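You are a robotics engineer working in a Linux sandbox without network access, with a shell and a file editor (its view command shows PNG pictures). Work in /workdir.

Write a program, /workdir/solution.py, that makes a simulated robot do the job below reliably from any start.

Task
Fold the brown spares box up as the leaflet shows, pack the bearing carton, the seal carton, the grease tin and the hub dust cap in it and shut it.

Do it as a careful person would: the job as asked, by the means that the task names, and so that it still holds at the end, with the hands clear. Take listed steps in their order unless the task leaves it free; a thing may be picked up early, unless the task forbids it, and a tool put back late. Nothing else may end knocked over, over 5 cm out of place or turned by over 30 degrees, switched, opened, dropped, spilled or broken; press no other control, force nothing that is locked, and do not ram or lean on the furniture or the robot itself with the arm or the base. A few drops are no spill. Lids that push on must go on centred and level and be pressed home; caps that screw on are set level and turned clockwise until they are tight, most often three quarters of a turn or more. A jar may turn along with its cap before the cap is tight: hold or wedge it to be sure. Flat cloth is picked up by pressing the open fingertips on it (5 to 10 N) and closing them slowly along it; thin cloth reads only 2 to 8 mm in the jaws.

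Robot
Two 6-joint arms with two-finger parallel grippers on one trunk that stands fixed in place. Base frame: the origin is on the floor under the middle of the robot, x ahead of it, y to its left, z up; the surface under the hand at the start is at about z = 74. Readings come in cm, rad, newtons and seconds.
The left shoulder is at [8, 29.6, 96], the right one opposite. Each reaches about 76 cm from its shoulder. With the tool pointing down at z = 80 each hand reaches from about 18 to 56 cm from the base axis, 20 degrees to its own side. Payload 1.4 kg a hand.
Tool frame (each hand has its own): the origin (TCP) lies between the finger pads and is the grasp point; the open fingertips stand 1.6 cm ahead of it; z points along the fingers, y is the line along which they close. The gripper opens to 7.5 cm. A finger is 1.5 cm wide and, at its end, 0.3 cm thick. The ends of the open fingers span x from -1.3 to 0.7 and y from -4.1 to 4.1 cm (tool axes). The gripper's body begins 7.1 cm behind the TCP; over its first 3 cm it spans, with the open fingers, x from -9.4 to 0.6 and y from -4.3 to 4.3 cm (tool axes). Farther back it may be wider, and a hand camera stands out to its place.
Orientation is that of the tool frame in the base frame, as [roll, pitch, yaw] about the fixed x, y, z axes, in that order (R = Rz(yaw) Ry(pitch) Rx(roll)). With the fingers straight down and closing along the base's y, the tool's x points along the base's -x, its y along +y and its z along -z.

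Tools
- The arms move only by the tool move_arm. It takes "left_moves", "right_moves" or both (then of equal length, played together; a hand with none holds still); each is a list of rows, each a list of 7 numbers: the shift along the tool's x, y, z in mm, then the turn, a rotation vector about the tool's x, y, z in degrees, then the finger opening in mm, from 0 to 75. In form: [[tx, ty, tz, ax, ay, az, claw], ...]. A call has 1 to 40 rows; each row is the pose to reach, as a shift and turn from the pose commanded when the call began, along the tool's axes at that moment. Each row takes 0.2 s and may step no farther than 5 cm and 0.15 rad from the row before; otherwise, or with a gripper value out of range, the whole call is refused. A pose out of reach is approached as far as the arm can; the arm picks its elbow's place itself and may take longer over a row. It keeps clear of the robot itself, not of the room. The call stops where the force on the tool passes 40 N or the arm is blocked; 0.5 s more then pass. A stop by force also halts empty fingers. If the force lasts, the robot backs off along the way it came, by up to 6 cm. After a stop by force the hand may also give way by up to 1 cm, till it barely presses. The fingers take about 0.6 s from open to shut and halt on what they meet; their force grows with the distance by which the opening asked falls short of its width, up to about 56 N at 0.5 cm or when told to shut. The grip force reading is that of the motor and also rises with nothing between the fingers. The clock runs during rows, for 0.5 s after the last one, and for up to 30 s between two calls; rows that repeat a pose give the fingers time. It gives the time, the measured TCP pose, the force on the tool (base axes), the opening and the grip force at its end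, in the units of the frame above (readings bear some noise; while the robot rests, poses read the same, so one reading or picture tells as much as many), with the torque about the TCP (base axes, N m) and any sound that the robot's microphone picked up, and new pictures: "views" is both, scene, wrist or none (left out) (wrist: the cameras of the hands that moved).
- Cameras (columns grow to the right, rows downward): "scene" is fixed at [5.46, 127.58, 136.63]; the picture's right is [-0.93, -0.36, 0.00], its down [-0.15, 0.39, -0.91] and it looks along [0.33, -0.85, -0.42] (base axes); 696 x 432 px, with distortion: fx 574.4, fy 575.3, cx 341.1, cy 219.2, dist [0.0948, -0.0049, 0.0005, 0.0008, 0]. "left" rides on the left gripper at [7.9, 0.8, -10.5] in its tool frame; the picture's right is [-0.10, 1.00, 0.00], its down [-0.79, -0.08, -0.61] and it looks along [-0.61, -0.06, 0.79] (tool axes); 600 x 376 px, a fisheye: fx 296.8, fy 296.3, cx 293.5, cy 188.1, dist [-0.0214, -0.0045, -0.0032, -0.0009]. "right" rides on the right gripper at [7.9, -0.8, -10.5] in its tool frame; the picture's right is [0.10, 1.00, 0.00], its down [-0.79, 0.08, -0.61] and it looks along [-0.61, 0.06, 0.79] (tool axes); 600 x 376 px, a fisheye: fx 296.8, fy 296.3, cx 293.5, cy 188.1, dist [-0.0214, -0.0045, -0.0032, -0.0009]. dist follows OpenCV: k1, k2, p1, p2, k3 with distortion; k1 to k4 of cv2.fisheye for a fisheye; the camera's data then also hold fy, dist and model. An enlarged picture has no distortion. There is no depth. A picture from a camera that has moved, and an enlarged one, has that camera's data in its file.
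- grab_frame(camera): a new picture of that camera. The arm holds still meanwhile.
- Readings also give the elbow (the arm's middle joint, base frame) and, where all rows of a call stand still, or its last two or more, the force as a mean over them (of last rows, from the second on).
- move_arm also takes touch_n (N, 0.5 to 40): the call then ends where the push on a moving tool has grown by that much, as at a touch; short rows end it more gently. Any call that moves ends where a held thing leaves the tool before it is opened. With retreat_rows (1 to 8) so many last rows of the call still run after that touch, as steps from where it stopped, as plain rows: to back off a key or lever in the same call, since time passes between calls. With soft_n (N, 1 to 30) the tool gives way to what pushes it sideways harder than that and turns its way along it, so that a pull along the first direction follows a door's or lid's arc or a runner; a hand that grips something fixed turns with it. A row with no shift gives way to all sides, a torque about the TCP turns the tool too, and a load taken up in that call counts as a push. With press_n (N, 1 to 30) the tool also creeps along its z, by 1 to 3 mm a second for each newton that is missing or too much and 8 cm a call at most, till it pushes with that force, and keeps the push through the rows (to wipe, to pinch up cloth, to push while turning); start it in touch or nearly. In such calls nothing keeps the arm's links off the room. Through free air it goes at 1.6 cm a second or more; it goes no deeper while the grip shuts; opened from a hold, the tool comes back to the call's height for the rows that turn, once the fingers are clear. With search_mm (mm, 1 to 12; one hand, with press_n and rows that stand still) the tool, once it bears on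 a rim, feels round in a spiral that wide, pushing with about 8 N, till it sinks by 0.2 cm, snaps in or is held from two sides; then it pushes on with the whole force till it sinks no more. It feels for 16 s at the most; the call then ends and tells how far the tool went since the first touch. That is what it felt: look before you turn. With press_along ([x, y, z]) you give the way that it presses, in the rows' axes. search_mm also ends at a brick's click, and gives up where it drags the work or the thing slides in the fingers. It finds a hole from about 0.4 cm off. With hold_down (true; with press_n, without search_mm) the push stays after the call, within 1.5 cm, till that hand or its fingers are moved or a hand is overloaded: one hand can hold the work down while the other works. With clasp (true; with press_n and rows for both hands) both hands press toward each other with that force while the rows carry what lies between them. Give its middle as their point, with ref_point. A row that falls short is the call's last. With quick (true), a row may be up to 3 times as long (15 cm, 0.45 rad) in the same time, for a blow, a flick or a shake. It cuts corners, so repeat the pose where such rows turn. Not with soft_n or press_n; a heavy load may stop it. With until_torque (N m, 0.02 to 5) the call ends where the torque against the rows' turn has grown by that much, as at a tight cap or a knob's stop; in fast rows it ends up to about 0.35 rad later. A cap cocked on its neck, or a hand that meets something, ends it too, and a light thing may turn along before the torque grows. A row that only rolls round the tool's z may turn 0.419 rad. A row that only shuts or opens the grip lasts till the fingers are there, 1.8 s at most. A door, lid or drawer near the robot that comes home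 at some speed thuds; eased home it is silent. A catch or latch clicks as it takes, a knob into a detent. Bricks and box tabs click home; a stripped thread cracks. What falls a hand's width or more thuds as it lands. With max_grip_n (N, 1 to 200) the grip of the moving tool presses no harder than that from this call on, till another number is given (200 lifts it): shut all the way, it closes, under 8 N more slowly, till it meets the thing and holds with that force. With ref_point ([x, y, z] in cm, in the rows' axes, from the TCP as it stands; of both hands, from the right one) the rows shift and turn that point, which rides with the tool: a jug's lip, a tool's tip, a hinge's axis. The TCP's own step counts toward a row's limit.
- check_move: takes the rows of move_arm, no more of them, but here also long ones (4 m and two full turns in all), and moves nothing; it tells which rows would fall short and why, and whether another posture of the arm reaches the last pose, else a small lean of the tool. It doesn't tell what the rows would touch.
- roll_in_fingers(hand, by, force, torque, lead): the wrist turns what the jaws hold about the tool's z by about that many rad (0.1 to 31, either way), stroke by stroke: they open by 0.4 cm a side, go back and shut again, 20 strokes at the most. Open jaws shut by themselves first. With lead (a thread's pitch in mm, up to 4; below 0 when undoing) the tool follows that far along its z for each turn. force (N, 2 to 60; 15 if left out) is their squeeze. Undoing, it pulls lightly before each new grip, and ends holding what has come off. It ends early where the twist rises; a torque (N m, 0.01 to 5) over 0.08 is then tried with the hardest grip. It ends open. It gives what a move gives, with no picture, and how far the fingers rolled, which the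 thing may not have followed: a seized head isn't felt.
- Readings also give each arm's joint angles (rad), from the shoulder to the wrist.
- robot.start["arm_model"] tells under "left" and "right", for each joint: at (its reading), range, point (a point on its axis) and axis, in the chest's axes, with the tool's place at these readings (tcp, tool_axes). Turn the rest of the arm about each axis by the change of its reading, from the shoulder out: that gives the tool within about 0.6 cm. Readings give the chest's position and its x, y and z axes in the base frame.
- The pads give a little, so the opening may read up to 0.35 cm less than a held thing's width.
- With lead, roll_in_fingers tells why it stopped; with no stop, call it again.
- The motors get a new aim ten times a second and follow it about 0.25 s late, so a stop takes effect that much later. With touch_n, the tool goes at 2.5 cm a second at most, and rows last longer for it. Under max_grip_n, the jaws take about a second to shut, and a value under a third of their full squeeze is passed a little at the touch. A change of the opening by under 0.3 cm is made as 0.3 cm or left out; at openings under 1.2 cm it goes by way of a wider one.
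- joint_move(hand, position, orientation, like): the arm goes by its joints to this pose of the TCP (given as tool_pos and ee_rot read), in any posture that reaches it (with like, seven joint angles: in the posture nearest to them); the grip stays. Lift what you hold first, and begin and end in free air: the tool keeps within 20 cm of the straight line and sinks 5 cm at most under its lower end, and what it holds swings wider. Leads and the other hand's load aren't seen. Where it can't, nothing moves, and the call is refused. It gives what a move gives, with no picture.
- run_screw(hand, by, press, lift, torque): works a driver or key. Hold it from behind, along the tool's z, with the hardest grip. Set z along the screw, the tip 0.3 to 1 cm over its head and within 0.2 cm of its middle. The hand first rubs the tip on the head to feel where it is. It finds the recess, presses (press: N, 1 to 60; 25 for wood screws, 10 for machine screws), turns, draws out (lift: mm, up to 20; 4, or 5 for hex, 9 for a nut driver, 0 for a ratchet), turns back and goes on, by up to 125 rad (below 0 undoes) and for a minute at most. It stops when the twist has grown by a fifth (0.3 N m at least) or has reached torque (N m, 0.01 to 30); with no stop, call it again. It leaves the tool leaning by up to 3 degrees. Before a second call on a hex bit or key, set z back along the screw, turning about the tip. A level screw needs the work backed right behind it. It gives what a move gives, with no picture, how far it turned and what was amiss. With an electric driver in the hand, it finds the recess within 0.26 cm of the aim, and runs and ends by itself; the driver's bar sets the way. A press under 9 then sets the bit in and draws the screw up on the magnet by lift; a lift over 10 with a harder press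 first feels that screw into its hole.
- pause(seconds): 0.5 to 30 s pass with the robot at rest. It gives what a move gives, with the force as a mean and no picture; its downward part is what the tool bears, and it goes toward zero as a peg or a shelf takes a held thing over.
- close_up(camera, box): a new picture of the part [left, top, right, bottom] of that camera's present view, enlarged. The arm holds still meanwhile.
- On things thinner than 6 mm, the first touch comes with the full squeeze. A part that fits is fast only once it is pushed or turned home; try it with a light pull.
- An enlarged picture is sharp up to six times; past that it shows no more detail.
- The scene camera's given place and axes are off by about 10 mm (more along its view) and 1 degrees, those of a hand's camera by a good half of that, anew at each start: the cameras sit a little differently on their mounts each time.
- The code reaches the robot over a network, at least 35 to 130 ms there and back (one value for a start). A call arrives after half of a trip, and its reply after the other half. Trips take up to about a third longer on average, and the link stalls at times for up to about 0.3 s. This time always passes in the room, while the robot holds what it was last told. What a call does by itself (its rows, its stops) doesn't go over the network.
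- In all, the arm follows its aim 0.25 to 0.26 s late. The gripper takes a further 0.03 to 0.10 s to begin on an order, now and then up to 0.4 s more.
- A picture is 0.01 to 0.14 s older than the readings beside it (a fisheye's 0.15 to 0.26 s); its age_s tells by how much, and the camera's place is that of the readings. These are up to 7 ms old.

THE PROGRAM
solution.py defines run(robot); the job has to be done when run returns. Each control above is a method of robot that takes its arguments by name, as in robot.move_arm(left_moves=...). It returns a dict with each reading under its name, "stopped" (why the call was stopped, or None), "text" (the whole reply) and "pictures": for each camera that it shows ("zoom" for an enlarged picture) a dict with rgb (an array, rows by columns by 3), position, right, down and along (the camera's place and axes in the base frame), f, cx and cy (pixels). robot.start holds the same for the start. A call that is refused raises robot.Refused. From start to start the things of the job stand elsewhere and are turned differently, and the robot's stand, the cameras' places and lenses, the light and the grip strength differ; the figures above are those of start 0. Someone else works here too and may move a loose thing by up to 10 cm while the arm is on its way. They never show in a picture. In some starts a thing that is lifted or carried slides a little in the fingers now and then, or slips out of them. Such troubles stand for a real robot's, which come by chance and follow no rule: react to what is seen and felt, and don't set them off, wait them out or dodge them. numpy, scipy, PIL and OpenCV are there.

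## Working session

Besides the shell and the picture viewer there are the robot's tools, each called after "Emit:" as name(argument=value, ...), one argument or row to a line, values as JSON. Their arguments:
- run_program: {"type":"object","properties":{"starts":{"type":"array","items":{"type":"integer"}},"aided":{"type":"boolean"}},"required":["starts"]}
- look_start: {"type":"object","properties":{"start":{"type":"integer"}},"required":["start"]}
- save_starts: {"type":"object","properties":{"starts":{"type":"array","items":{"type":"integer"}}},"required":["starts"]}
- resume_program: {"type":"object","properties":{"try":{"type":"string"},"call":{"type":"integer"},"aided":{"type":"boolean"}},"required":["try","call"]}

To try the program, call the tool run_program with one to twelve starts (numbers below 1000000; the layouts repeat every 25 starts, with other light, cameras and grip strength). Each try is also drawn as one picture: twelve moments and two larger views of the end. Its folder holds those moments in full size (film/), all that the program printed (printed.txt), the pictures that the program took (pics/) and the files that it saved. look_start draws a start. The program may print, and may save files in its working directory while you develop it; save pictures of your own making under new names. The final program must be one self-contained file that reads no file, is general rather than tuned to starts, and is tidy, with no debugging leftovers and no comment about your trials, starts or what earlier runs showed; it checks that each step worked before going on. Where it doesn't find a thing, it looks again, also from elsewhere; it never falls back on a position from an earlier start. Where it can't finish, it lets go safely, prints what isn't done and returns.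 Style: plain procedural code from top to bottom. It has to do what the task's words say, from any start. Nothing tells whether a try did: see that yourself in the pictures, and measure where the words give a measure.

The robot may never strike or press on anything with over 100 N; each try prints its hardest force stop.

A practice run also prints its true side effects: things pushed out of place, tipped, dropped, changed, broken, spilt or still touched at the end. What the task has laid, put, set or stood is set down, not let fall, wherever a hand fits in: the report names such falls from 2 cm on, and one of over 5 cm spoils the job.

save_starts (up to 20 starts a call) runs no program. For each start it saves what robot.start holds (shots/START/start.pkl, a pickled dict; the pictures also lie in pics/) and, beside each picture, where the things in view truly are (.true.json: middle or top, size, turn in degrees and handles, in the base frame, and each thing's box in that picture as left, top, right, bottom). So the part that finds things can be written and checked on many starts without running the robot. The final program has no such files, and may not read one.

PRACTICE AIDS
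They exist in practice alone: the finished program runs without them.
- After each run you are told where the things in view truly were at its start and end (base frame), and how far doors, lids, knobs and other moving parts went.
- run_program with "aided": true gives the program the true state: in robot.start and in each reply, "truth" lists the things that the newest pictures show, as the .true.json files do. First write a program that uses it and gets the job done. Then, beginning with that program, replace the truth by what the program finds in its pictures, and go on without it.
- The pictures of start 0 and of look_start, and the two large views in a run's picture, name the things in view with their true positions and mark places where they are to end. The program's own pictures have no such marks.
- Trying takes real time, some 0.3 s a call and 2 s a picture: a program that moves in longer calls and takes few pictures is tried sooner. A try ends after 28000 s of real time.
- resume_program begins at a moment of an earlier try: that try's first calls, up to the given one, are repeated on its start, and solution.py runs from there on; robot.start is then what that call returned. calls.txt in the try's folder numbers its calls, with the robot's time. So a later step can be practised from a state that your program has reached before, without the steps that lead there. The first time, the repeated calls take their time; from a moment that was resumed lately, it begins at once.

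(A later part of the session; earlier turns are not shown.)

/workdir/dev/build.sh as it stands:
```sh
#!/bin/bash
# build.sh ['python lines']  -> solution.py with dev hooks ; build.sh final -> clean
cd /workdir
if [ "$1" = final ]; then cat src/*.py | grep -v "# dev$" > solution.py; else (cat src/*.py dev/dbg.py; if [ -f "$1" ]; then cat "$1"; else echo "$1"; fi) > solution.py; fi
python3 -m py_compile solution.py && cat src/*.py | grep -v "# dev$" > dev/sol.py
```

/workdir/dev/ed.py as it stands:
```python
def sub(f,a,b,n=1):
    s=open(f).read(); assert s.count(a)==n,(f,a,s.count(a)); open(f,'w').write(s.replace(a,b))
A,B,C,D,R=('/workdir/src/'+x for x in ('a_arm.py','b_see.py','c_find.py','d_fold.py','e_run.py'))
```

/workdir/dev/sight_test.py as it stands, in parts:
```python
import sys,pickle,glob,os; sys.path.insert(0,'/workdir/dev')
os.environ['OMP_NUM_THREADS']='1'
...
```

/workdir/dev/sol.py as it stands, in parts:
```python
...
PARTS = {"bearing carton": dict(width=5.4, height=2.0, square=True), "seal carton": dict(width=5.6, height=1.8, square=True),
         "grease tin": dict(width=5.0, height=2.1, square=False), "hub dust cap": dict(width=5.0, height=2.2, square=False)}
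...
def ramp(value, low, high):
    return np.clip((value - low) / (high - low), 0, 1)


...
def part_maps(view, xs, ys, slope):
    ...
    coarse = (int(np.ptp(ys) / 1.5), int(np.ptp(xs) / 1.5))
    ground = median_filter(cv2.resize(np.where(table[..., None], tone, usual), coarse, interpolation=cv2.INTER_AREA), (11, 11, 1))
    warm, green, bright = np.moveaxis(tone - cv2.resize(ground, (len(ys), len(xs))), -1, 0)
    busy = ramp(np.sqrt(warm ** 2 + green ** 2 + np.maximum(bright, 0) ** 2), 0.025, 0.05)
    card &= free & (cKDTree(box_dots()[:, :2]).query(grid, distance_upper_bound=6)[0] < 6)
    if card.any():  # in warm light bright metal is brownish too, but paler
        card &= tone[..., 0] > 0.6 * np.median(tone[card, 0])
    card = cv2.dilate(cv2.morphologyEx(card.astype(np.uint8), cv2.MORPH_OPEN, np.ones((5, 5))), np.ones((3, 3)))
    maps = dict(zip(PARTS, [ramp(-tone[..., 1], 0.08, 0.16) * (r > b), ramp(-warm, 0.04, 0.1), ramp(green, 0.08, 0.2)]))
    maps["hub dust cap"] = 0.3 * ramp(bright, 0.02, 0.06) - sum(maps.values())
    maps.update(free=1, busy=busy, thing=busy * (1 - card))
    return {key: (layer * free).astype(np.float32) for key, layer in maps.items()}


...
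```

```bash
cd /workdir; python3 - <<'E'
import sys; sys.path.insert(0,'/workdir/dev')
from ed import *
sub(C,'''    maps = dict(zip(PARTS, [ramp(-tone[..., 1], 0.08, 0.16) * (r > b), ramp(-warm, 0.04, 0.1), ramp(green, 0.08, 0.2)]))
    maps["hub dust cap"] = 0.3 * ramp(bright, 0.02, 0.06) - sum(maps.values())
''','''    colours = [ramp(-tone[..., 1], 0.08, 0.16) * (r > b), ramp(-warm, 0.04, 0.1), ramp(green, 0.08, 0.2)]  # red, blue, green
    maps = {name: 2 * colour - 0.3 for name, colour in zip(PARTS, colours)}
    maps["hub dust cap"] = 0.3 * ramp(bright, 0.02, 0.06) - sum(colours)
''')
E
dev/build.sh ''; python3 dev/survey_test.py; python3 dev/sight_test.py 2378
```

```text
bearing carton 55 true min -0.19 med 1.32, false max 0.66
    067_start2012 -0.19 false -0.23 [72.0, -29.0] true at [74.0, 20.0] other part 0.40
    072_start2012 -0.14 false -0.22 [71.0, -29.0] true at [74.0, 20.0] other part 0.40
    067_start2019 1.10 false 0.60 [69.0, 28.0] true at [73.0, 32.0] other part 0.40
    062_start19 1.16 false 0.66 [69.0, 28.0] true at [73.0, 32.0] other part 0.40
    072_start3019 0.98 false 0.35 [69.0, 29.0] true at [73.0, 32.0] other part 0.40
seal carton 55 true min 1.21 med 1.42, false max 0.51
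    062_start6 1.25 false 0.51 [67.0, 24.0] true at [71.0, 27.0] other part 0.40
    060_start6 1.27 false 0.41 [67.0, 24.0] true at [71.0, 27.0] other part 0.40
    067_start2006 1.36 false 0.45 [67.0, 24.0] true at [71.0, 27.0] other part 0.40
    063_start14 1.44 false 0.44 [41.0, 39.0] true at [43.0, 44.0] other part 0.40
    072_start5047 1.38 false 0.33 [57.0, 36.0] true at [59.0, 41.0] other part 0.39
grease tin 55 true min 1.01 med 1.29, false max -0.09
    060_start0 1.01 false -0.30 [63.0, -26.0] true at [68.0, -26.0] other part 0.40
    063_start22 1.15 false -0.21 [60.0, -42.0] true at [65.0, -42.0] other part 0.37
    063_start18 1.18 false -0.19 [65.0, -33.0] true at [67.0, -38.0] other part 0.36
    072_start5047 1.27 false -0.09 [60.0, -42.0] true at [65.0, -42.0] other part 0.35
    067_start2019 1.25 false -0.12 [46.0, -34.0] true at [49.0, -38.0] other part 0.38
hub dust cap 55 true min 0.99 med 1.09, false max 0.76
    067_start2021 1.10 false 0.71 [75.0, 24.0] true at [44.0, -26.0] other part -0.67
    063_start14 1.17 false 0.76 [72.0, 29.0] true at [34.0, -23.0] other part -0.31
    072_start3019 1.06 false 0.64 [82.0, -29.0] true at [56.0, -29.0] other part -0.39
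    068_start3019 1.08 false 0.65 [82.0, -30.0] true at [56.0, -29.0] other part -0.38
    062_start12 1.16 false 0.68 [72.0, -29.0] true at [31.0, -44.0] other part -0.41
bearing carton close  out 77 ok 77 score min 0.00 q min 0.98 med 1.00 err max 0.8 med 0.3 []
bearing carton close  in  21 ok 21 score min 0.00 q min 0.57 med 0.82 err max 1.0 med 0.6 []
bearing carton search out 89 ok 89 score min 1.31 q min 0.99 med 1.00 err max 0.9 med 0.2 []
bearing carton search in  8 ok 8 score min 1.36 q min 0.56 med 0.81 err max 0.5 med 0.3 []
seal carton close  out 76 ok 76 score min 0.00 q min 0.89 med 0.96 err max 0.5 med 0.2 []
seal carton close  in  21 ok 21 score min 0.00 q min 0.57 med 0.78 err max 1.4 med 0.8 []
seal carton search out 84 ok 84 score min 1.43 q min 0.94 med 0.99 err max 0.7 med 0.2 []
seal carton search in  8 ok 7 score min 0.36 q min 0.87 med 0.95 err max 0.7 med 0.2 [('tart2010', 535)]
grease tin close  out 73 ok 73 score min 0.00 q min 0.96 med 0.99 err max 1.0 med 0.3 []
grease tin close  in  21 ok 21 score min 0.00 q min 0.72 med 0.84 err max 1.0 med 0.6 []
grease tin search out 83 ok 83 score min 1.32 q min 0.99 med 1.00 err max 0.8 med 0.2 []
grease tin search in  8 ok 8 score min 1.32 q min 0.71 med 0.81 err max 0.7 med 0.5 []
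hub dust cap close  out 77 ok 77 score min 0.00 q min 0.58 med 0.79 err max 0.9 med 0.3 []
hub dust cap close  in  21 ok 21 score min 0.00 q min 0.63 med 0.75 err max 1.0 med 0.4 []
hub dust cap search out 89 ok 89 score min 0.98 q min 0.81 med 0.95 err max 0.7 med 0.3 []
hub dust cap search in  17 ok 17 score min 0.90 q min 0.61 med 0.67 err max 0.5 med 0.3 []
moved: [('_start10', 481, 'grea', False, 0.96, np.float64(0.9)), ('_start19', 69, 'grea', False, 0.55, np.float64(0.4)), ('_start14', 83, 'hub ', False, 0.0, np.float64(11.4)), ('_start18', 69, 'grea', False, 1.0, np.float64(0.1)), ('_start20', 69, 'seal', False, 0.58, np.float64(0.2)), ('_start22', 97, 'hub ', False, 0.77, np.float64(0.2)), ('_start24', 457, 'bear', False, 0.81, np.float64(0.4)), ('tart2005', 82, 'hub ', False, 0.55, np.float64(0.3)), ('tart2022', 69, 'grea', False, 0.94, np.float64(0.4)), ('tart3011', 97, 'hub ', False, 0.0, np.float64(14.2)), ('tart3016', 106, 'seal', False, 0.8, np.float64(0.1)), ('tart3019', 98, 'hub ', False, 1.0, np.float64(40.2)), ('tart3019', 123, 'hub ', False, 1.0, np.float64(39.0)), ('tart3019', 148, 'hub ', False, 1.0, np.float64(38.9)), ('tart3019', 173, 'hub ', False, 1.0, np.float64(39.0)), ('tart3019', 198, 'hub ', False, 1.0, np.float64(39.5)), ('tart5054', 77, 'hub ', False, 0.44, np.float64(0.4))]
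```

Emit:
run_program(
  starts=[3019,2012,4012,4019,4006,4022,4000,4015],
  aided=true,
)

```text
start 3019: the program ran to its end; ended at 1338 s after 550 calls; force stops 0; side effects: none; picture: runs/073_start3019/film.png
truly, at the start (base frame, cm): brown spares box middle [51.1, 7.1, 74.1], turned 153.0 degrees; bearing carton middle [72.3, 32.5, 75.0], turned -43.0 degrees; brown spares box inside top [51.0, 7.0, 74.3], turned 153.0 degrees; seal carton middle [30.5, 18.0, 74.9], turned -176.0 degrees; grease tin middle [49.1, -37.8, 75.1], turned -155.0 degrees; hub dust cap middle [55.9, -28.4, 75.1], turned 94.0 degrees; brown spares box right lid wing middle [31.4, -9.3, 74.1], turned to 0.0 degrees (shut 90.0, open 0.0); brown spares box lid middle [40.7, -13.6, 74.1], turned to 0.0 degrees (shut 90.0, open 0.0); brown spares box lid flap middle [35.9, -23.2, 74.1], turned to 0.0 degrees (shut 90.0, open 0.0); brown spares box right back ear middle [35.7, 1.7, 74.1], turned to 0.0 degrees (shut 90.0, open 0.0); brown spares box back wall middle [45.8, -3.5, 74.1], turned to -0.0 degrees (shut 90.0, open 0.0); brown spares box left lid wing middle [49.8, -18.5, 74.1], turned to 0.0 degrees (shut 90.0, open 0.0); brown spares box left back ear middle [55.9, -8.5, 74.1], turned to 0.0 degrees (shut 90.0, open 0.0); brown spares box right side middle [41.0, 12.2, 74.1], turned to 0.0 degrees (shut 90.0, open 0.0); brown spares box right front ear middle [46.3, 22.7, 74.1], turned to -0.0 degrees (shut 90.0, open 0.0); brown spares box left side middle [61.2, 2.0, 74.1], turned to 0.0 degrees (shut 90.0, open 0.0)
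truly, at the end (base frame, cm): brown spares box middle [38.6, 1.3, 74.1], turned -154.0 degrees; bearing carton middle [39.4, 6.4, 75.3], turned -62.0 degrees; brown spares box wall top middle [34.7, 9.3, 79.5], turned to 86.9 degrees (shut 90.0, open 0.0); brown spares box left front ear middle [39.9, 11.8, 76.8], turned to 89.6 degrees (shut 90.0, open 0.0); brown spares box front wall middle [34.6, 9.6, 76.8], turned to 89.5 degrees (shut 90.0, open 0.0); brown spares box right back ear middle [37.2, -9.1, 76.8], turned to 90.1 degrees (shut 90.0, open 0.0); brown spares box inner wall middle [34.9, 8.9, 76.9], turned to 92.4 degrees (shut 90.0, open 0.0); brown spares box lid flap middle [35.1, 8.6, 77.3], turned to 88.0 degrees (shut 90.0, open 0.0); brown spares box right front ear middle [29.5, 6.8, 76.8], turned to 89.6 degrees (shut 90.0, open 0.0); brown spares box back wall middle [42.6, -7.0, 76.8], turned to 88.0 degrees (shut 90.0, open 0.0); brown spares box right lid wing middle [31.3, -2.6, 77.4], turned to 89.5 degrees (shut 90.0, open 0.0); brown spares box right side middle [30.8, -2.5, 76.8], turned to 89.2 degrees (shut 90.0, open 0.0); brown spares box lid middle [38.9, 0.7, 79.5], turned to 91.8 degrees (shut 90.0, open 0.0); brown spares box left lid wing middle [46.0, 4.6, 77.4], turned to 91.9 degrees (shut 90.0, open 0.0); brown spares box left side middle [46.4, 5.1, 76.8], turned to 89.2 degrees (shut 90.0, open 0.0)
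truly, parts that move: brown spares box right lid wing turns from 90 (shut) to 0 (open) degrees: 0 at the start, 0 to 152 on the way, 89.5 at the end; brown spares box lid turns from 90 (shut) to 0 (open) degrees: 0 at the start, -0.7 to 91.8 on the way, 91.8 at the end; brown spares box lid flap turns from 90 (shut) to 0 (open) degrees: 0 at the start, -16.6 to 110.1 on the way, 88 at the end; brown spares box right back ear turns from 90 (shut) to 0 (open) degrees: 0 at the start, -35.8 to 161.8 on the way, 90.1 at the end; brown spares box back wall turns from 90 (shut) to 0 (open) degrees: -0 at the start, -2 to 90.5 on the way, 88 at the end; brown spares box left lid wing turns from 90 (shut) to 0 (open) degrees: 0 at the start, 0 to 156.7 on the way, 91.9 at the end; brown spares box left back ear turns from 90 (shut) to 0 (open) degrees: 0 at the start, -27.8 to 157.3 on the way, 90.1 at the end; brown spares box right side turns from 90 (shut) to 0 (open) degrees: 0 at the start, 0 to 150 on the way, 89.2 at the end

start 2012: the program ran to its end; ended at 1449 s after 609 calls; force stops 0; side effects: none; picture: runs/073_start2012/film.png
truly, at the start (base frame, cm): brown spares box middle [48.2, -1.3, 74.1], turned -164.0 degrees; bearing carton middle [75.2, 20.9, 75.0], turned 149.0 degrees; brown spares box inside top [48.2, -1.5, 74.3], turned -164.0 degrees; seal carton middle [33.9, 28.2, 74.9], turned -29.0 degrees; grease tin middle [27.4, -10.5, 75.1], turned -91.0 degrees; hub dust cap middle [32.6, -43.8, 75.1], turned -32.0 degrees; brown spares box right front ear middle [34.1, 6.9, 74.1], turned to -0.0 degrees (shut 90.0, open 0.0); brown spares box right side middle [37.3, -4.4, 74.1], turned to 0.0 degrees (shut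 90.0, open 0.0); brown spares box right back ear middle [40.6, -15.7, 74.1], turned to 0.0 degrees (shut 90.0, open 0.0); brown spares box wall top middle [44.1, 13.0, 74.1], turned to -0.0 degrees (shut 90.0, open 0.0); brown spares box inner wall middle [43.3, 15.8, 74.1], turned to -0.0 degrees (shut 90.0, open 0.0); brown spares box front wall middle [45.0, 10.1, 74.1], turned to -0.0 degrees (shut 90.0, open 0.0); brown spares box right lid wing middle [44.7, -26.7, 74.1], turned to 0.0 degrees (shut 90.0, open 0.0); brown spares box back wall middle [51.4, -12.7, 74.1], turned to -0.0 degrees (shut 90.0, open 0.0); brown spares box left front ear middle [55.8, 13.1, 74.1], turned to -0.0 degrees (shut 90.0, open 0.0); brown spares box lid middle [54.5, -23.5, 74.1], turned to 0.0 degrees (shut 90.0, open 0.0)
truly, at the end (base frame, cm): brown spares box middle [40.0, 2.1, 74.1], turned -156.0 degrees; bearing carton middle [41.0, 6.7, 75.3], turned 114.0 degrees; brown spares box inside top [40.1, 1.9, 74.3], turned -156.0 degrees; brown spares box wall top middle [36.4, 10.2, 79.5], turned to 88.1 degrees (shut 90.0, open 0.0); brown spares box front wall middle [36.3, 10.5, 76.8], turned to 89.5 degrees (shut 90.0, open 0.0); brown spares box left front ear middle [41.6, 12.5, 76.8], turned to 89.6 degrees (shut 90.0, open 0.0); brown spares box inner wall middle [36.5, 9.8, 76.9], turned to 91.2 degrees (shut 90.0, open 0.0); brown spares box lid flap middle [36.7, 9.4, 77.2], turned to 87.3 degrees (shut 90.0, open 0.0); brown spares box right back ear middle [38.4, -8.3, 76.8], turned to 89.5 degrees (shut 90.0, open 0.0); brown spares box back wall middle [43.8, -6.4, 76.8], turned to 87.6 degrees (shut 90.0, open 0.0); brown spares box right lid wing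 middle [32.7, -1.6, 77.4], turned to 89.7 degrees (shut 90.0, open 0.0); brown spares box right side middle [32.1, -1.5, 76.8], turned to 89.3 degrees (shut 90.0, open 0.0); brown spares box lid middle [40.3, 1.4, 79.4], turned to 92.4 degrees (shut 90.0, open 0.0); brown spares box left lid wing middle [47.6, 5.1, 77.4], turned to 92.2 degrees (shut 90.0, open 0.0); brown spares box left side middle [47.9, 5.6, 76.8], turned to 90.2 degrees (shut 90.0, open 0.0)
truly, parts that move: brown spares box right front ear turns from 90 (shut) to 0 (open) degrees: -0 at the start, -31.7 to 152 on the way, 89.6 at the end; brown spares box right side turns from 90 (shut) to 0 (open) degrees: 0 at the start, 0 to 149.1 on the way, 89.3 at the end; brown spares box right back ear turns from 90 (shut) to 0 (open) degrees: 0 at the start, -32.1 to 161.6 on the way, 89.5 at the end; brown spares box wall top turns from 90 (shut) to 0 (open) degrees: -0 at the start, -2.2 to 89.9 on the way, 88.1 at the end; brown spares box inner wall turns from 90 (shut) to 0 (open) degrees: -0 at the start, -0 to 128.5 on the way, 91.2 at the end; brown spares box front wall turns from 90 (shut) to 0 (open) degrees: -0 at the start, -0.3 to 90.6 on the way, 89.5 at the end; brown spares box right lid wing turns from 90 (shut) to 0 (open) degrees: 0 at the start, 0 to 152.4 on the way, 89.7 at the end; brown spares box back wall turns from 90 (shut) to 0 (open) degrees: -0 at the start, -0.9 to 90.6 on the way, 87.6 at the end

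start 4012: the program ran to its end; ended at 1556 s after 664 calls; force stops 0; side effects: none; picture: runs/073_start4012/film.png
truly, at the start (base frame, cm): brown spares box middle [48.2, -1.3, 74.1], turned -164.0 degrees; bearing carton middle [75.2, 20.9, 75.0], turned 149.0 degrees; brown spares box inside top [48.2, -1.5, 74.3], turned -164.0 degrees; seal carton middle [33.9, 28.2, 74.9], turned -29.0 degrees; grease tin middle [27.4, -10.5, 75.1], turned -91.0 degrees; hub dust cap middle [32.6, -43.8, 75.1], turned -32.0 degrees; brown spares box right back ear middle [40.6, -15.7, 74.1], turned to 0.0 degrees (shut 90.0, open 0.0); brown spares box right side middle [37.3, -4.4, 74.1], turned to 0.0 degrees (shut 90.0, open 0.0); brown spares box right front ear middle [34.1, 6.9, 74.1], turned to -0.0 degrees (shut 90.0, open 0.0); brown spares box right lid wing middle [44.7, -26.7, 74.1], turned to 0.0 degrees (shut 90.0, open 0.0); brown spares box back wall middle [51.4, -12.7, 74.1], turned to -0.0 degrees (shut 90.0, open 0.0); brown spares box wall top middle [44.1, 13.0, 74.1], turned to -0.0 degrees (shut 90.0, open 0.0); brown spares box front wall middle [45.0, 10.1, 74.1], turned to -0.0 degrees (shut 90.0, open 0.0); brown spares box inner wall middle [43.3, 15.8, 74.1], turned to -0.0 degrees (shut 90.0, open 0.0); brown spares box lid middle [54.5, -23.5, 74.1], turned to 0.0 degrees (shut 90.0, open 0.0); brown spares box left back ear middle [62.3, -9.5, 74.1], turned to 0.0 degrees (shut 90.0, open 0.0)
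truly, at the end (base frame, cm): brown spares box middle [39.7, 2.5, 74.1], turned -156.0 degrees; bearing carton middle [40.7, 7.2, 75.3], turned 114.0 degrees; brown spares box wall top middle [36.1, 10.6, 79.5], turned to 88.2 degrees (shut 90.0, open 0.0); brown spares box front wall middle [35.9, 10.9, 76.8], turned to 89.5 degrees (shut 90.0, open 0.0); brown spares box left front ear middle [41.3, 12.9, 76.8], turned to 89.6 degrees (shut 90.0, open 0.0); brown spares box inner wall middle [36.2, 10.2, 76.9], turned to 91.2 degrees (shut 90.0, open 0.0); brown spares box lid flap middle [36.4, 9.8, 77.3], turned to 87.2 degrees (shut 90.0, open 0.0); brown spares box right back ear middle [38.0, -7.9, 76.8], turned to 89.5 degrees (shut 90.0, open 0.0); brown spares box back wall middle [43.4, -6.0, 76.8], turned to 87.6 degrees (shut 90.0, open 0.0); brown spares box lid middle [39.9, 1.8, 79.5], turned to 92.3 degrees (shut 90.0, open 0.0); brown spares box right lid wing middle [32.3, -1.2, 77.4], turned to 89.8 degrees (shut 90.0, open 0.0); brown spares box right side middle [31.7, -1.0, 76.8], turned to 89.3 degrees (shut 90.0, open 0.0); brown spares box left lid wing middle [47.2, 5.5, 77.4], turned to 92.4 degrees (shut 90.0, open 0.0); brown spares box left side middle [47.6, 6.0, 76.8], turned to 90.2 degrees (shut 90.0, open 0.0)
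truly, parts that move: brown spares box right back ear turns from 90 (shut) to 0 (open) degrees: 0 at the start, -30.3 to 161.7 on the way, 89.5 at the end; brown spares box right side turns from 90 (shut) to 0 (open) degrees: 0 at the start, 0 to 148.8 on the way, 89.3 at the end; brown spares box right front ear turns from 90 (shut) to 0 (open) degrees: -0 at the start, -29.8 to 151.7 on the way, 89.6 at the end; brown spares box right lid wing turns from 90 (shut) to 0 (open) degrees: 0 at the start, 0 to 152.4 on the way, 89.8 at the end; brown spares box back wall turns from 90 (shut) to 0 (open) degrees: -0 at the start, -1.9 to 90.6 on the way, 87.6 at the end; brown spares box wall top turns from 90 (shut) to 0 (open) degrees: -0 at the start, -2.2 to 89.6 on the way, 88.2 at the end; brown spares box front wall turns from 90 (shut) to 0 (open) degrees: -0 at the start, -0.4 to 90.5 on the way, 89.5 at the end; brown spares box inner wall turns from 90 (shut) to 0 (open) degrees: -0 at the start, -0 to 128.9 on the way, 91.2 at the end

start 4019: the program ran to its end; ended at 1331 s after 551 calls; force stops 0; side effects: none; picture: runs/073_start4019/film.png
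truly, at the start (base frame, cm): brown spares box middle [51.1, 7.1, 74.1], turned 153.0 degrees; bearing carton middle [72.3, 32.5, 75.0], turned -43.0 degrees; brown spares box inside top [51.0, 7.0, 74.3], turned 153.0 degrees; seal carton middle [30.5, 18.0, 74.9], turned -176.0 degrees; grease tin middle [49.1, -37.8, 75.1], turned -155.0 degrees; hub dust cap middle [55.9, -28.4, 75.1], turned 94.0 degrees; brown spares box right side middle [41.0, 12.2, 74.1], turned to 0.0 degrees (shut 90.0, open 0.0); brown spares box right front ear middle [46.3, 22.7, 74.1], turned to -0.0 degrees (shut 90.0, open 0.0); brown spares box right back ear middle [35.7, 1.7, 74.1], turned to 0.0 degrees (shut 90.0, open 0.0); brown spares box right lid wing middle [31.4, -9.3, 74.1], turned to 0.0 degrees (shut 90.0, open 0.0); brown spares box front wall middle [56.4, 17.7, 74.1], turned to -0.0 degrees (shut 90.0, open 0.0); brown spares box wall top middle [57.8, 20.4, 74.1], turned to -0.0 degrees (shut 90.0, open 0.0); brown spares box back wall middle [45.8, -3.5, 74.1], turned to -0.0 degrees (shut 90.0, open 0.0); brown spares box lid middle [40.7, -13.6, 74.1], turned to 0.0 degrees (shut 90.0, open 0.0); brown spares box inner wall middle [59.1, 23.0, 74.1], turned to -0.0 degrees (shut 90.0, open 0.0); brown spares box lid flap middle [35.9, -23.2, 74.1], turned to 0.0 degrees (shut 90.0, open 0.0)
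truly, at the end (base frame, cm): brown spares box middle [38.6, 1.8, 74.1], turned -155.0 degrees; bearing carton middle [39.5, 6.6, 75.3], turned -66.0 degrees; brown spares box inside top [38.7, 1.7, 74.3], turned -155.0 degrees; brown spares box wall top middle [34.9, 9.9, 79.5], turned to 88.3 degrees (shut 90.0, open 0.0); brown spares box left front ear middle [40.0, 12.2, 76.7], turned to 89.6 degrees (shut 90.0, open 0.0); brown spares box front wall middle [34.7, 10.2, 76.8], turned to 89.5 degrees (shut 90.0, open 0.0); brown spares box inner wall middle [35.0, 9.5, 76.9], turned to 91.4 degrees (shut 90.0, open 0.0); brown spares box lid flap middle [35.2, 9.1, 77.3], turned to 87.0 degrees (shut 90.0, open 0.0); brown spares box right front ear middle [29.7, 7.4, 76.8], turned to 89.6 degrees (shut 90.0, open 0.0); brown spares box right back ear middle [37.1, -8.6, 76.8], turned to 89.5 degrees (shut 90.0, open 0.0); brown spares box back wall middle [42.5, -6.6, 76.8], turned to 87.6 degrees (shut 90.0, open 0.0); brown spares box right lid wing middle [31.4, -1.9, 77.4], turned to 91.1 degrees (shut 90.0, open 0.0); brown spares box right side middle [30.7, -1.8, 76.8], turned to 89.3 degrees (shut 90.0, open 0.0); brown spares box lid middle [38.9, 1.2, 79.5], turned to 92.3 degrees (shut 90.0, open 0.0); brown spares box left lid wing middle [46.1, 4.9, 77.4], turned to 91.8 degrees (shut 90.0, open 0.0); brown spares box left side middle [46.4, 5.5, 76.8], turned to 91.2 degrees (shut 90.0, open 0.0)
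truly, parts that move: brown spares box right side turns from 90 (shut) to 0 (open) degrees: 0 at the start, 0 to 149 on the way, 89.3 at the end; brown spares box right front ear turns from 90 (shut) to 0 (open) degrees: -0 at the start, -31.2 to 152.3 on the way, 89.6 at the end; brown spares box right back ear turns from 90 (shut) to 0 (open) degrees: 0 at the start, -31.7 to 161.7 on the way, 89.5 at the end; brown spares box right lid wing turns from 90 (shut) to 0 (open) degrees: 0 at the start, 0 to 155.4 on the way, 91.1 at the end; brown spares box front wall turns from 90 (shut) to 0 (open) degrees: -0 at the start, -0.4 to 90.5 on the way, 89.5 at the end; brown spares box wall top turns from 90 (shut) to 0 (open) degrees: -0 at the start, -2.2 to 89.8 on the way, 88.3 at the end; brown spares box back wall turns from 90 (shut) to 0 (open) degrees: -0 at the start, -2.3 to 90.5 on the way, 87.6 at the end; brown spares box lid turns from 90 (shut) to 0 (open) degrees: 0 at the start, -0.2 to 92.3 on the way, 92.3 at the end

start 4006: the program ran to its end; ended at 1377 s after 588 calls; force stops 0; side effects: none; picture: runs/073_start4006/film.png
truly, at the start (base frame, cm): brown spares box middle [47.1, -9.5, 74.1], turned 6.0 degrees; bearing carton middle [27.1, 23.2, 75.0], turned 175.0 degrees; brown spares box inside top [47.0, -9.3, 74.3], turned 6.0 degrees; seal carton middle [71.0, 26.7, 74.9], turned -118.0 degrees; grease tin middle [44.8, -43.1, 75.1], turned -4.0 degrees; hub dust cap middle [30.3, -32.7, 75.1], turned -163.0 degrees; brown spares box left back ear middle [34.6, 1.1, 74.1], turned to 0.0 degrees (shut 90.0, open 0.0); brown spares box left lid wing middle [34.5, 12.9, 74.1], turned to 0.0 degrees (shut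 90.0, open 0.0); brown spares box left side middle [35.8, -10.6, 74.1], turned to 0.0 degrees (shut 90.0, open 0.0); brown spares box back wall middle [45.9, 2.3, 74.1], turned to -0.0 degrees (shut 90.0, open 0.0); brown spares box lid middle [44.7, 13.5, 74.1], turned to 0.0 degrees (shut 90.0, open 0.0); brown spares box left front ear middle [37.0, -22.3, 74.1], turned to -0.0 degrees (shut 90.0, open 0.0); brown spares box lid flap middle [43.7, 24.3, 74.1], turned to 0.0 degrees (shut 90.0, open 0.0); brown spares box front wall middle [48.2, -21.2, 74.1], turned to -0.0 degrees (shut 90.0, open 0.0); brown spares box wall top middle [48.5, -24.2, 74.1], turned to -0.0 degrees (shut 90.0, open 0.0); brown spares box inner wall middle [48.8, -27.1, 74.1], turned to -0.0 degrees (shut 90.0, open 0.0)
truly, at the end (base frame, cm): brown spares box middle [38.8, -2.4, 74.1], turned -24.0 degrees; brown spares box wall top middle [35.2, -10.5, 79.5], turned to 88.9 degrees (shut 90.0, open 0.0); brown spares box front wall middle [35.1, -10.8, 76.8], turned to 89.5 degrees (shut 90.0, open 0.0); brown spares box inner wall middle [35.4, -10.1, 76.8], turned to 90.8 degrees (shut 90.0, open 0.0); brown spares box lid flap middle [35.5, -9.7, 77.2], turned to 86.9 degrees (shut 90.0, open 0.0); brown spares box left back ear middle [37.2, 8.0, 76.8], turned to 89.5 degrees (shut 90.0, open 0.0); brown spares box back wall middle [42.6, 6.1, 76.8], turned to 87.6 degrees (shut 90.0, open 0.0); brown spares box left lid wing middle [31.6, 1.2, 77.4], turned to 94.4 degrees (shut 90.0, open 0.0); brown spares box left side middle [30.9, 1.2, 76.8], turned to 89.3 degrees (shut 90.0, open 0.0); brown spares box lid middle [39.1, -1.7, 79.4], turned to 92.4 degrees (shut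 90.0, open 0.0); brown spares box right lid wing middle [46.4, -5.4, 77.4], turned to 91.7 degrees (shut 90.0, open 0.0); brown spares box right side middle [46.7, -5.9, 76.8], turned to 90.0 degrees (shut 90.0, open 0.0)
truly, parts that move: brown spares box left back ear turns from 90 (shut) to 0 (open) degrees: 0 at the start, -34.8 to 161.7 on the way, 89.5 at the end; brown spares box left lid wing turns from 90 (shut) to 0 (open) degrees: 0 at the start, 0 to 161.1 on the way, 94.4 at the end; brown spares box left side turns from 90 (shut) to 0 (open) degrees: 0 at the start, 0 to 149.9 on the way, 89.3 at the end; brown spares box back wall turns from 90 (shut) to 0 (open) degrees: -0 at the start, -2 to 90.6 on the way, 87.6 at the end; brown spares box lid turns from 90 (shut) to 0 (open) degrees: 0 at the start, -0.4 to 92.4 on the way, 92.4 at the end; brown spares box left front ear turns from 90 (shut) to 0 (open) degrees: -0 at the start, -34.3 to 151.8 on the way, 89.6 at the end; brown spares box lid flap turns from 90 (shut) to 0 (open) degrees: 0 at the start, -15.6 to 108.3 on the way, 86.9 at the end; brown spares box front wall turns from 90 (shut) to 0 (open) degrees: -0 at the start, -0.3 to 90.6 on the way, 89.5 at the end

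start 4022: the program ran to its end; ended at 1397 s after 587 calls; force stops 0; side effects: none; picture: runs/073_start4022/film.png
truly, at the start (base frame, cm): brown spares box middle [41.0, -0.3, 74.1], turned -143.0 degrees; bearing carton middle [69.1, 28.5, 75.0], turned -96.0 degrees; brown spares box inside top [41.1, -0.4, 74.3], turned -143.0 degrees; seal carton middle [59.9, 40.7, 74.9], turned -153.0 degrees; grease tin middle [64.7, -42.8, 75.1], turned 173.0 degrees; hub dust cap middle [39.7, -35.1, 75.1], turned -38.0 degrees; brown spares box right back ear middle [39.2, -16.5, 74.1], turned to 0.0 degrees (shut 90.0, open 0.0); brown spares box right lid wing middle [47.1, -25.2, 74.1], turned to 0.0 degrees (shut 90.0, open 0.0); brown spares box right side middle [32.0, -7.2, 74.1], turned to 0.0 degrees (shut 90.0, open 0.0); brown spares box back wall middle [48.2, -9.7, 74.1], turned to -0.0 degrees (shut 90.0, open 0.0); brown spares box lid middle [55.1, -18.6, 74.1], turned to 0.0 degrees (shut 90.0, open 0.0); brown spares box right front ear middle [24.9, 2.2, 74.1], turned to -0.0 degrees (shut 90.0, open 0.0); brown spares box lid flap middle [61.7, -27.2, 74.1], turned to 0.0 degrees (shut 90.0, open 0.0); brown spares box left back ear middle [57.1, -2.7, 74.1], turned to 0.0 degrees (shut 90.0, open 0.0); brown spares box left lid wing middle [63.4, -12.7, 74.1], turned to 0.0 degrees (shut 90.0, open 0.0); brown spares box front wall middle [33.8, 9.1, 74.1], turned to -0.0 degrees (shut 90.0, open 0.0)
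truly, at the end (base frame, cm): brown spares box middle [39.4, 2.0, 74.1], turned -158.0 degrees; brown spares box inside top [39.5, 1.8, 74.3], turned -158.0 degrees; brown spares box wall top middle [36.1, 10.2, 79.5], turned to 87.5 degrees (shut 90.0, open 0.0); brown spares box front wall middle [35.9, 10.5, 76.8], turned to 89.5 degrees (shut 90.0, open 0.0); brown spares box inner wall middle [36.2, 9.8, 76.9], turned to 92.0 degrees (shut 90.0, open 0.0); brown spares box lid flap middle [36.4, 9.4, 77.2], turned to 87.1 degrees (shut 90.0, open 0.0); brown spares box right back ear middle [37.5, -8.4, 76.8], turned to 89.5 degrees (shut 90.0, open 0.0); brown spares box back wall middle [43.0, -6.6, 76.8], turned to 87.6 degrees (shut 90.0, open 0.0); brown spares box right lid wing middle [32.0, -1.5, 77.4], turned to 90.0 degrees (shut 90.0, open 0.0); brown spares box right side middle [31.4, -1.3, 76.8], turned to 89.3 degrees (shut 90.0, open 0.0); brown spares box lid middle [39.7, 1.3, 79.4], turned to 92.4 degrees (shut 90.0, open 0.0); brown spares box left side middle [47.4, 5.3, 76.8], turned to 89.9 degrees (shut 90.0, open 0.0)
truly, parts that move: brown spares box right back ear turns from 90 (shut) to 0 (open) degrees: 0 at the start, -37.2 to 159.8 on the way, 89.5 at the end; brown spares box right lid wing turns from 90 (shut) to 0 (open) degrees: 0 at the start, 0 to 152.9 on the way, 90 at the end; brown spares box right side turns from 90 (shut) to 0 (open) degrees: 0 at the start, 0 to 150.5 on the way, 89.3 at the end; brown spares box back wall turns from 90 (shut) to 0 (open) degrees: -0 at the start, -2.9 to 90.5 on the way, 87.6 at the end; brown spares box lid turns from 90 (shut) to 0 (open) degrees: 0 at the start, -1.5 to 92.4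 on the way, 92.4 at the end; brown spares box right front ear turns from 90 (shut) to 0 (open) degrees: -0 at the start, -36.8 to 152.3 on the way, 89.6 at the end; brown spares box lid flap turns from 90 (shut) to 0 (open) degrees: 0 at the start, -15.4 to 108.2 on the way, 87.1 at the end; brown spares box left back ear turns from 90 (shut) to 0 (open) degrees: 0 at the start, -48 to 161.3 on the way, 89.5 at the end

start 4000: the program ran to its end; ended at 1341 s after 566 calls; force stops 0; side effects: none; picture: runs/073_start4000/film.png
truly, at the start (base frame, cm): brown spares box middle [43.2, 15.9, 74.1], turned 174.0 degrees; bearing carton middle [41.0, 52.7, 75.0], turned -101.0 degrees; brown spares box inside top [43.1, 15.7, 74.3], turned 174.0 degrees; seal carton middle [52.1, 57.4, 74.9], turned -134.0 degrees; grease tin middle [68.9, -26.5, 75.1], turned -9.0 degrees; hub dust cap middle [63.1, -16.3, 75.1], turned 166.0 degrees; brown spares box right front ear middle [33.1, 28.7, 74.1], turned to -0.0 degrees (shut 90.0, open 0.0); brown spares box right lid wing middle [30.6, -6.5, 74.1], turned to 0.0 degrees (shut 90.0, open 0.0); brown spares box right back ear middle [30.8, 5.3, 74.1], turned to 0.0 degrees (shut 90.0, open 0.0); brown spares box right side middle [31.9, 17.0, 74.1], turned to 0.0 degrees (shut 90.0, open 0.0); brown spares box front wall middle [44.3, 27.7, 74.1], turned to -0.0 degrees (shut 90.0, open 0.0); brown spares box wall top middle [44.6, 30.6, 74.1], turned to -0.0 degrees (shut 90.0, open 0.0); brown spares box inner wall middle [44.9, 33.6, 74.1], turned to -0.0 degrees (shut 90.0, open 0.0); brown spares box lid middle [40.9, -7.1, 74.1], turned to 0.0 degrees (shut 90.0, open 0.0);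 brown spares box back wall middle [42.0, 4.1, 74.1], turned to -0.0 degrees (shut 90.0, open 0.0); brown spares box lid flap middle [39.8, -17.9, 74.1], turned to 0.0 degrees (shut 90.0, open 0.0)
truly, at the end (base frame, cm): brown spares box middle [40.2, 2.1, 74.1], turned -157.0 degrees; bearing carton middle [41.1, 7.1, 75.3], turned 113.0 degrees; brown spares box inside top [40.3, 1.9, 74.3], turned -157.0 degrees; seal carton middle [34.9, 4.5, 75.2], turned 112.0 degrees; brown spares box wall top middle [36.8, 10.2, 79.5], turned to 88.5 degrees (shut 90.0, open 0.0); brown spares box front wall middle [36.6, 10.5, 76.8], turned to 89.5 degrees (shut 90.0, open 0.0); brown spares box left front ear middle [42.0, 12.4, 76.8], turned to 89.6 degrees (shut 90.0, open 0.0); brown spares box inner wall middle [36.9, 9.9, 76.9], turned to 91.0 degrees (shut 90.0, open 0.0); brown spares box lid flap middle [37.1, 9.5, 77.2], turned to 87.0 degrees (shut 90.0, open 0.0); brown spares box right back ear middle [38.3, -8.3, 76.8], turned to 89.5 degrees (shut 90.0, open 0.0); brown spares box back wall middle [43.8, -6.5, 76.8], turned to 87.6 degrees (shut 90.0, open 0.0); brown spares box right lid wing middle [32.8, -1.5, 77.4], turned to 89.8 degrees (shut 90.0, open 0.0); brown spares box lid middle [40.5, 1.4, 79.4], turned to 92.5 degrees (shut 90.0, open 0.0); brown spares box right side middle [32.2, -1.3, 76.8], turned to 89.3 degrees (shut 90.0, open 0.0); brown spares box left lid wing middle [47.8, 4.9, 77.4], turned to 92.4 degrees (shut 90.0, open 0.0); brown spares box left side middle [48.2, 5.4, 76.8], turned to 89.9 degrees (shut 90.0, open 0.0)
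truly, parts that move: brown spares box right front ear turns from 90 (shut) to 0 (open) degrees: -0 at the start, -32.8 to 151.5 on the way, 89.6 at the end; brown spares box right lid wing turns from 90 (shut) to 0 (open) degrees: 0 at the start, 0 to 152.3 on the way, 89.8 at the end; brown spares box right back ear turns from 90 (shut) to 0 (open) degrees: 0 at the start, -33.3 to 161.7 on the way, 89.5 at the end; brown spares box right side turns from 90 (shut) to 0 (open) degrees: 0 at the start, 0 to 149.4 on the way, 89.3 at the end; brown spares box front wall turns from 90 (shut) to 0 (open) degrees: -0 at the start, -0.3 to 90.5 on the way, 89.5 at the end; brown spares box wall top turns from 90 (shut) to 0 (open) degrees: -0 at the start, -2.3 to 90.8 on the way, 88.5 at the end; brown spares box inner wall turns from 90 (shut) to 0 (open) degrees: -0 at the start, -0 to 128.7 on the way, 91 at the end; brown spares box lid turns from 90 (shut) to 0 (open) degrees: 0 at the start, -0.9 to 92.5 on the way, 92.5 at the end

start 4015: the program ran to its end; ended at 1387 s after 579 calls; force stops 0; side effects: none; picture: runs/073_start4015/film.png
truly, at the start (base frame, cm): brown spares box middle [46.9, -5.4, 74.1], turned 152.0 degrees; bearing carton middle [28.8, 15.1, 75.0], turned -101.0 degrees; brown spares box inside top [46.8, -5.5, 74.3], turned 152.0 degrees; seal carton middle [65.2, 27.4, 74.9], turned 41.0 degrees; grease tin middle [56.9, -32.7, 75.1], turned -66.0 degrees; hub dust cap middle [56.3, -54.0, 75.1], turned 125.0 degrees; brown spares box lid flap middle [30.9, -35.4, 74.1], turned to 0.0 degrees (shut 90.0, open 0.0); brown spares box lid middle [36.0, -25.8, 74.1], turned to 0.0 degrees (shut 90.0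, open 0.0); brown spares box right lid wing middle [26.8, -21.3, 74.1], turned to 0.0 degrees (shut 90.0, open 0.0); brown spares box left lid wing middle [44.9, -30.9, 74.1], turned to 0.0 degrees (shut 90.0, open 0.0); brown spares box right front ear middle [42.4, 10.3, 74.1], turned to -0.0 degrees (shut 90.0, open 0.0)
truly, at the end (base frame, cm): brown spares box middle [38.8, 1.6, 74.1], turned -158.0 degrees; brown spares box inside top [38.9, 1.4, 74.3], turned -158.0 degrees; brown spares box wall top middle [35.5, 9.8, 79.5], turned to 88.3 degrees (shut 90.0, open 0.0); brown spares box front wall middle [35.4, 10.1, 76.8], turned to 89.5 degrees (shut 90.0, open 0.0); brown spares box left front ear middle [40.8, 11.9, 76.8], turned to 89.6 degrees (shut 90.0, open 0.0); brown spares box inner wall middle [35.6, 9.4, 76.9], turned to 91.0 degrees (shut 90.0, open 0.0); brown spares box lid flap middle [35.8, 9.0, 77.3], turned to 87.3 degrees (shut 90.0, open 0.0); brown spares box right back ear middle [36.9, -8.8, 76.8], turned to 89.5 degrees (shut 90.0, open 0.0); brown spares box back wall middle [42.4, -7.0, 76.8], turned to 87.6 degrees (shut 90.0, open 0.0); brown spares box lid middle [39.1, 0.9, 79.5], turned to 92.3 degrees (shut 90.0, open 0.0); brown spares box right lid wing middle [31.4, -1.9, 77.4], turned to 90.2 degrees (shut 90.0, open 0.0); brown spares box right side middle [30.8, -1.7, 76.8], turned to 89.3 degrees (shut 90.0, open 0.0); brown spares box left lid wing middle [46.5, 4.3, 77.4], turned to 92.3 degrees (shut 90.0, open 0.0); brown spares box left side middle [46.8, 4.9, 76.8], turned to 90.1 degrees (shut 90.0, open 0.0)
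truly, parts that move: brown spares box lid flap turns from 90 (shut) to 0 (open) degrees: 0 at the start, -14.6 to 110.4 on the way, 87.3 at the end; brown spares box lid turns from 90 (shut) to 0 (open) degrees: 0 at the start, -0.8 to 92.3 on the way, 92.3 at the end; brown spares box right lid wing turns from 90 (shut) to 0 (open) degrees: 0 at the start, 0 to 153.4 on the way, 90.2 at the end; brown spares box left lid wing turns from 90 (shut) to 0 (open) degrees: 0 at the start, 0 to 157 on the way, 92.3 at the end; brown spares box right front ear turns from 90 (shut) to 0 (open) degrees: -0 at the start, -34.8 to 152.2 on the way, 89.6 at the end; brown spares box back wall turns from 90 (shut) to 0 (open) degrees: -0 at the start, -1.2 to 90.6 on the way, 87.6 at the end; brown spares box right back ear turns from 90 (shut) to 0 (open) degrees: 0 at the start, -35.3 to 161.2 on the way, 89.5 at the end; brown spares box left back ear turns from 90 (shut) to 0 (open) degrees: 0 at the start, -45.6 to 159.3 on the way, 89.5 at the end
```

```bash
cd /workdir; grep -E 'Try|Not|Trace|route|calls' runs/073_start*/out.txt; cat runs/073_start4012/printed.txt | head -30; cp -r src dev/src_073; dev/build.sh final; python3 dev/lint.py; cp solution.py dev/final_074.py; wc solution.py; grep -n "dev\|truth" solution.py | head
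```

```text
runs/073_start2012/out.txt:calls 609 t 1448 cpu 88
runs/073_start3019/out.txt:calls 550 t 1338 cpu 79
runs/073_start4000/out.txt:calls 566 t 1340 cpu 79
runs/073_start4006/out.txt:Trying again: the bearing carton slipped out of the fingers.
runs/073_start4006/out.txt:calls 588 t 1377 cpu 84
runs/073_start4012/out.txt:Trying again: the hub dust cap slipped out of the fingers.
runs/073_start4012/out.txt:calls 664 t 1556 cpu 95
runs/073_start4015/out.txt:Trying again: a move was cut short: out of reach.
runs/073_start4015/out.txt:calls 579 t 1387 cpu 84
runs/073_start4019/out.txt:calls 551 t 1331 cpu 78
runs/073_start4022/out.txt:Trying again: a move was cut short: out of reach.
runs/073_start4022/out.txt:calls 587 t 1396 cpu 87
unused top run
comment 99 # the arm counts as blocked when the tool trails its command by 15 cm
comment 100 # Expected size of each error of an arm: foot (6), joint zeros (6), hand on the wrist (6), play (6), sag (6).
comment 103 # Balls (x, y, z, radius) that hold the hand behind its fingers, in the tool frame.
comment 256 # a stop also ends the push of the hand that holds the work down
comment 888 # panels in a row are searched by their angles to the table
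comment 976 # in warm light bright metal is brownish too, but paler
comment 979 # red, blue, green
comment 1067 # in the box, the walls may hide some of it
comment 1189 # Where the box lies (x, y, turn) for each step, for a lid that lies to the right.
comment 1286 # the fingertip has slid into the crease already
comment 1455 # strokes of the jaws that follow the clicks and work the tabs right down
comment 1539 # the arms keep clear of an open lid till it is seen to be shut
comment 1687 # it has slipped into the box, and there it may stay
comment 1776 # the flap is in, but not yet home
comment 1778 # a wing may have caught on a side wall that leans in
{'busy', 'robot', 'taking', 'reading', 'views', 'clicks', 'places', 'lid tried', 'out of reach'}
1844 lines
 1844 11513 89231 solution.py
```

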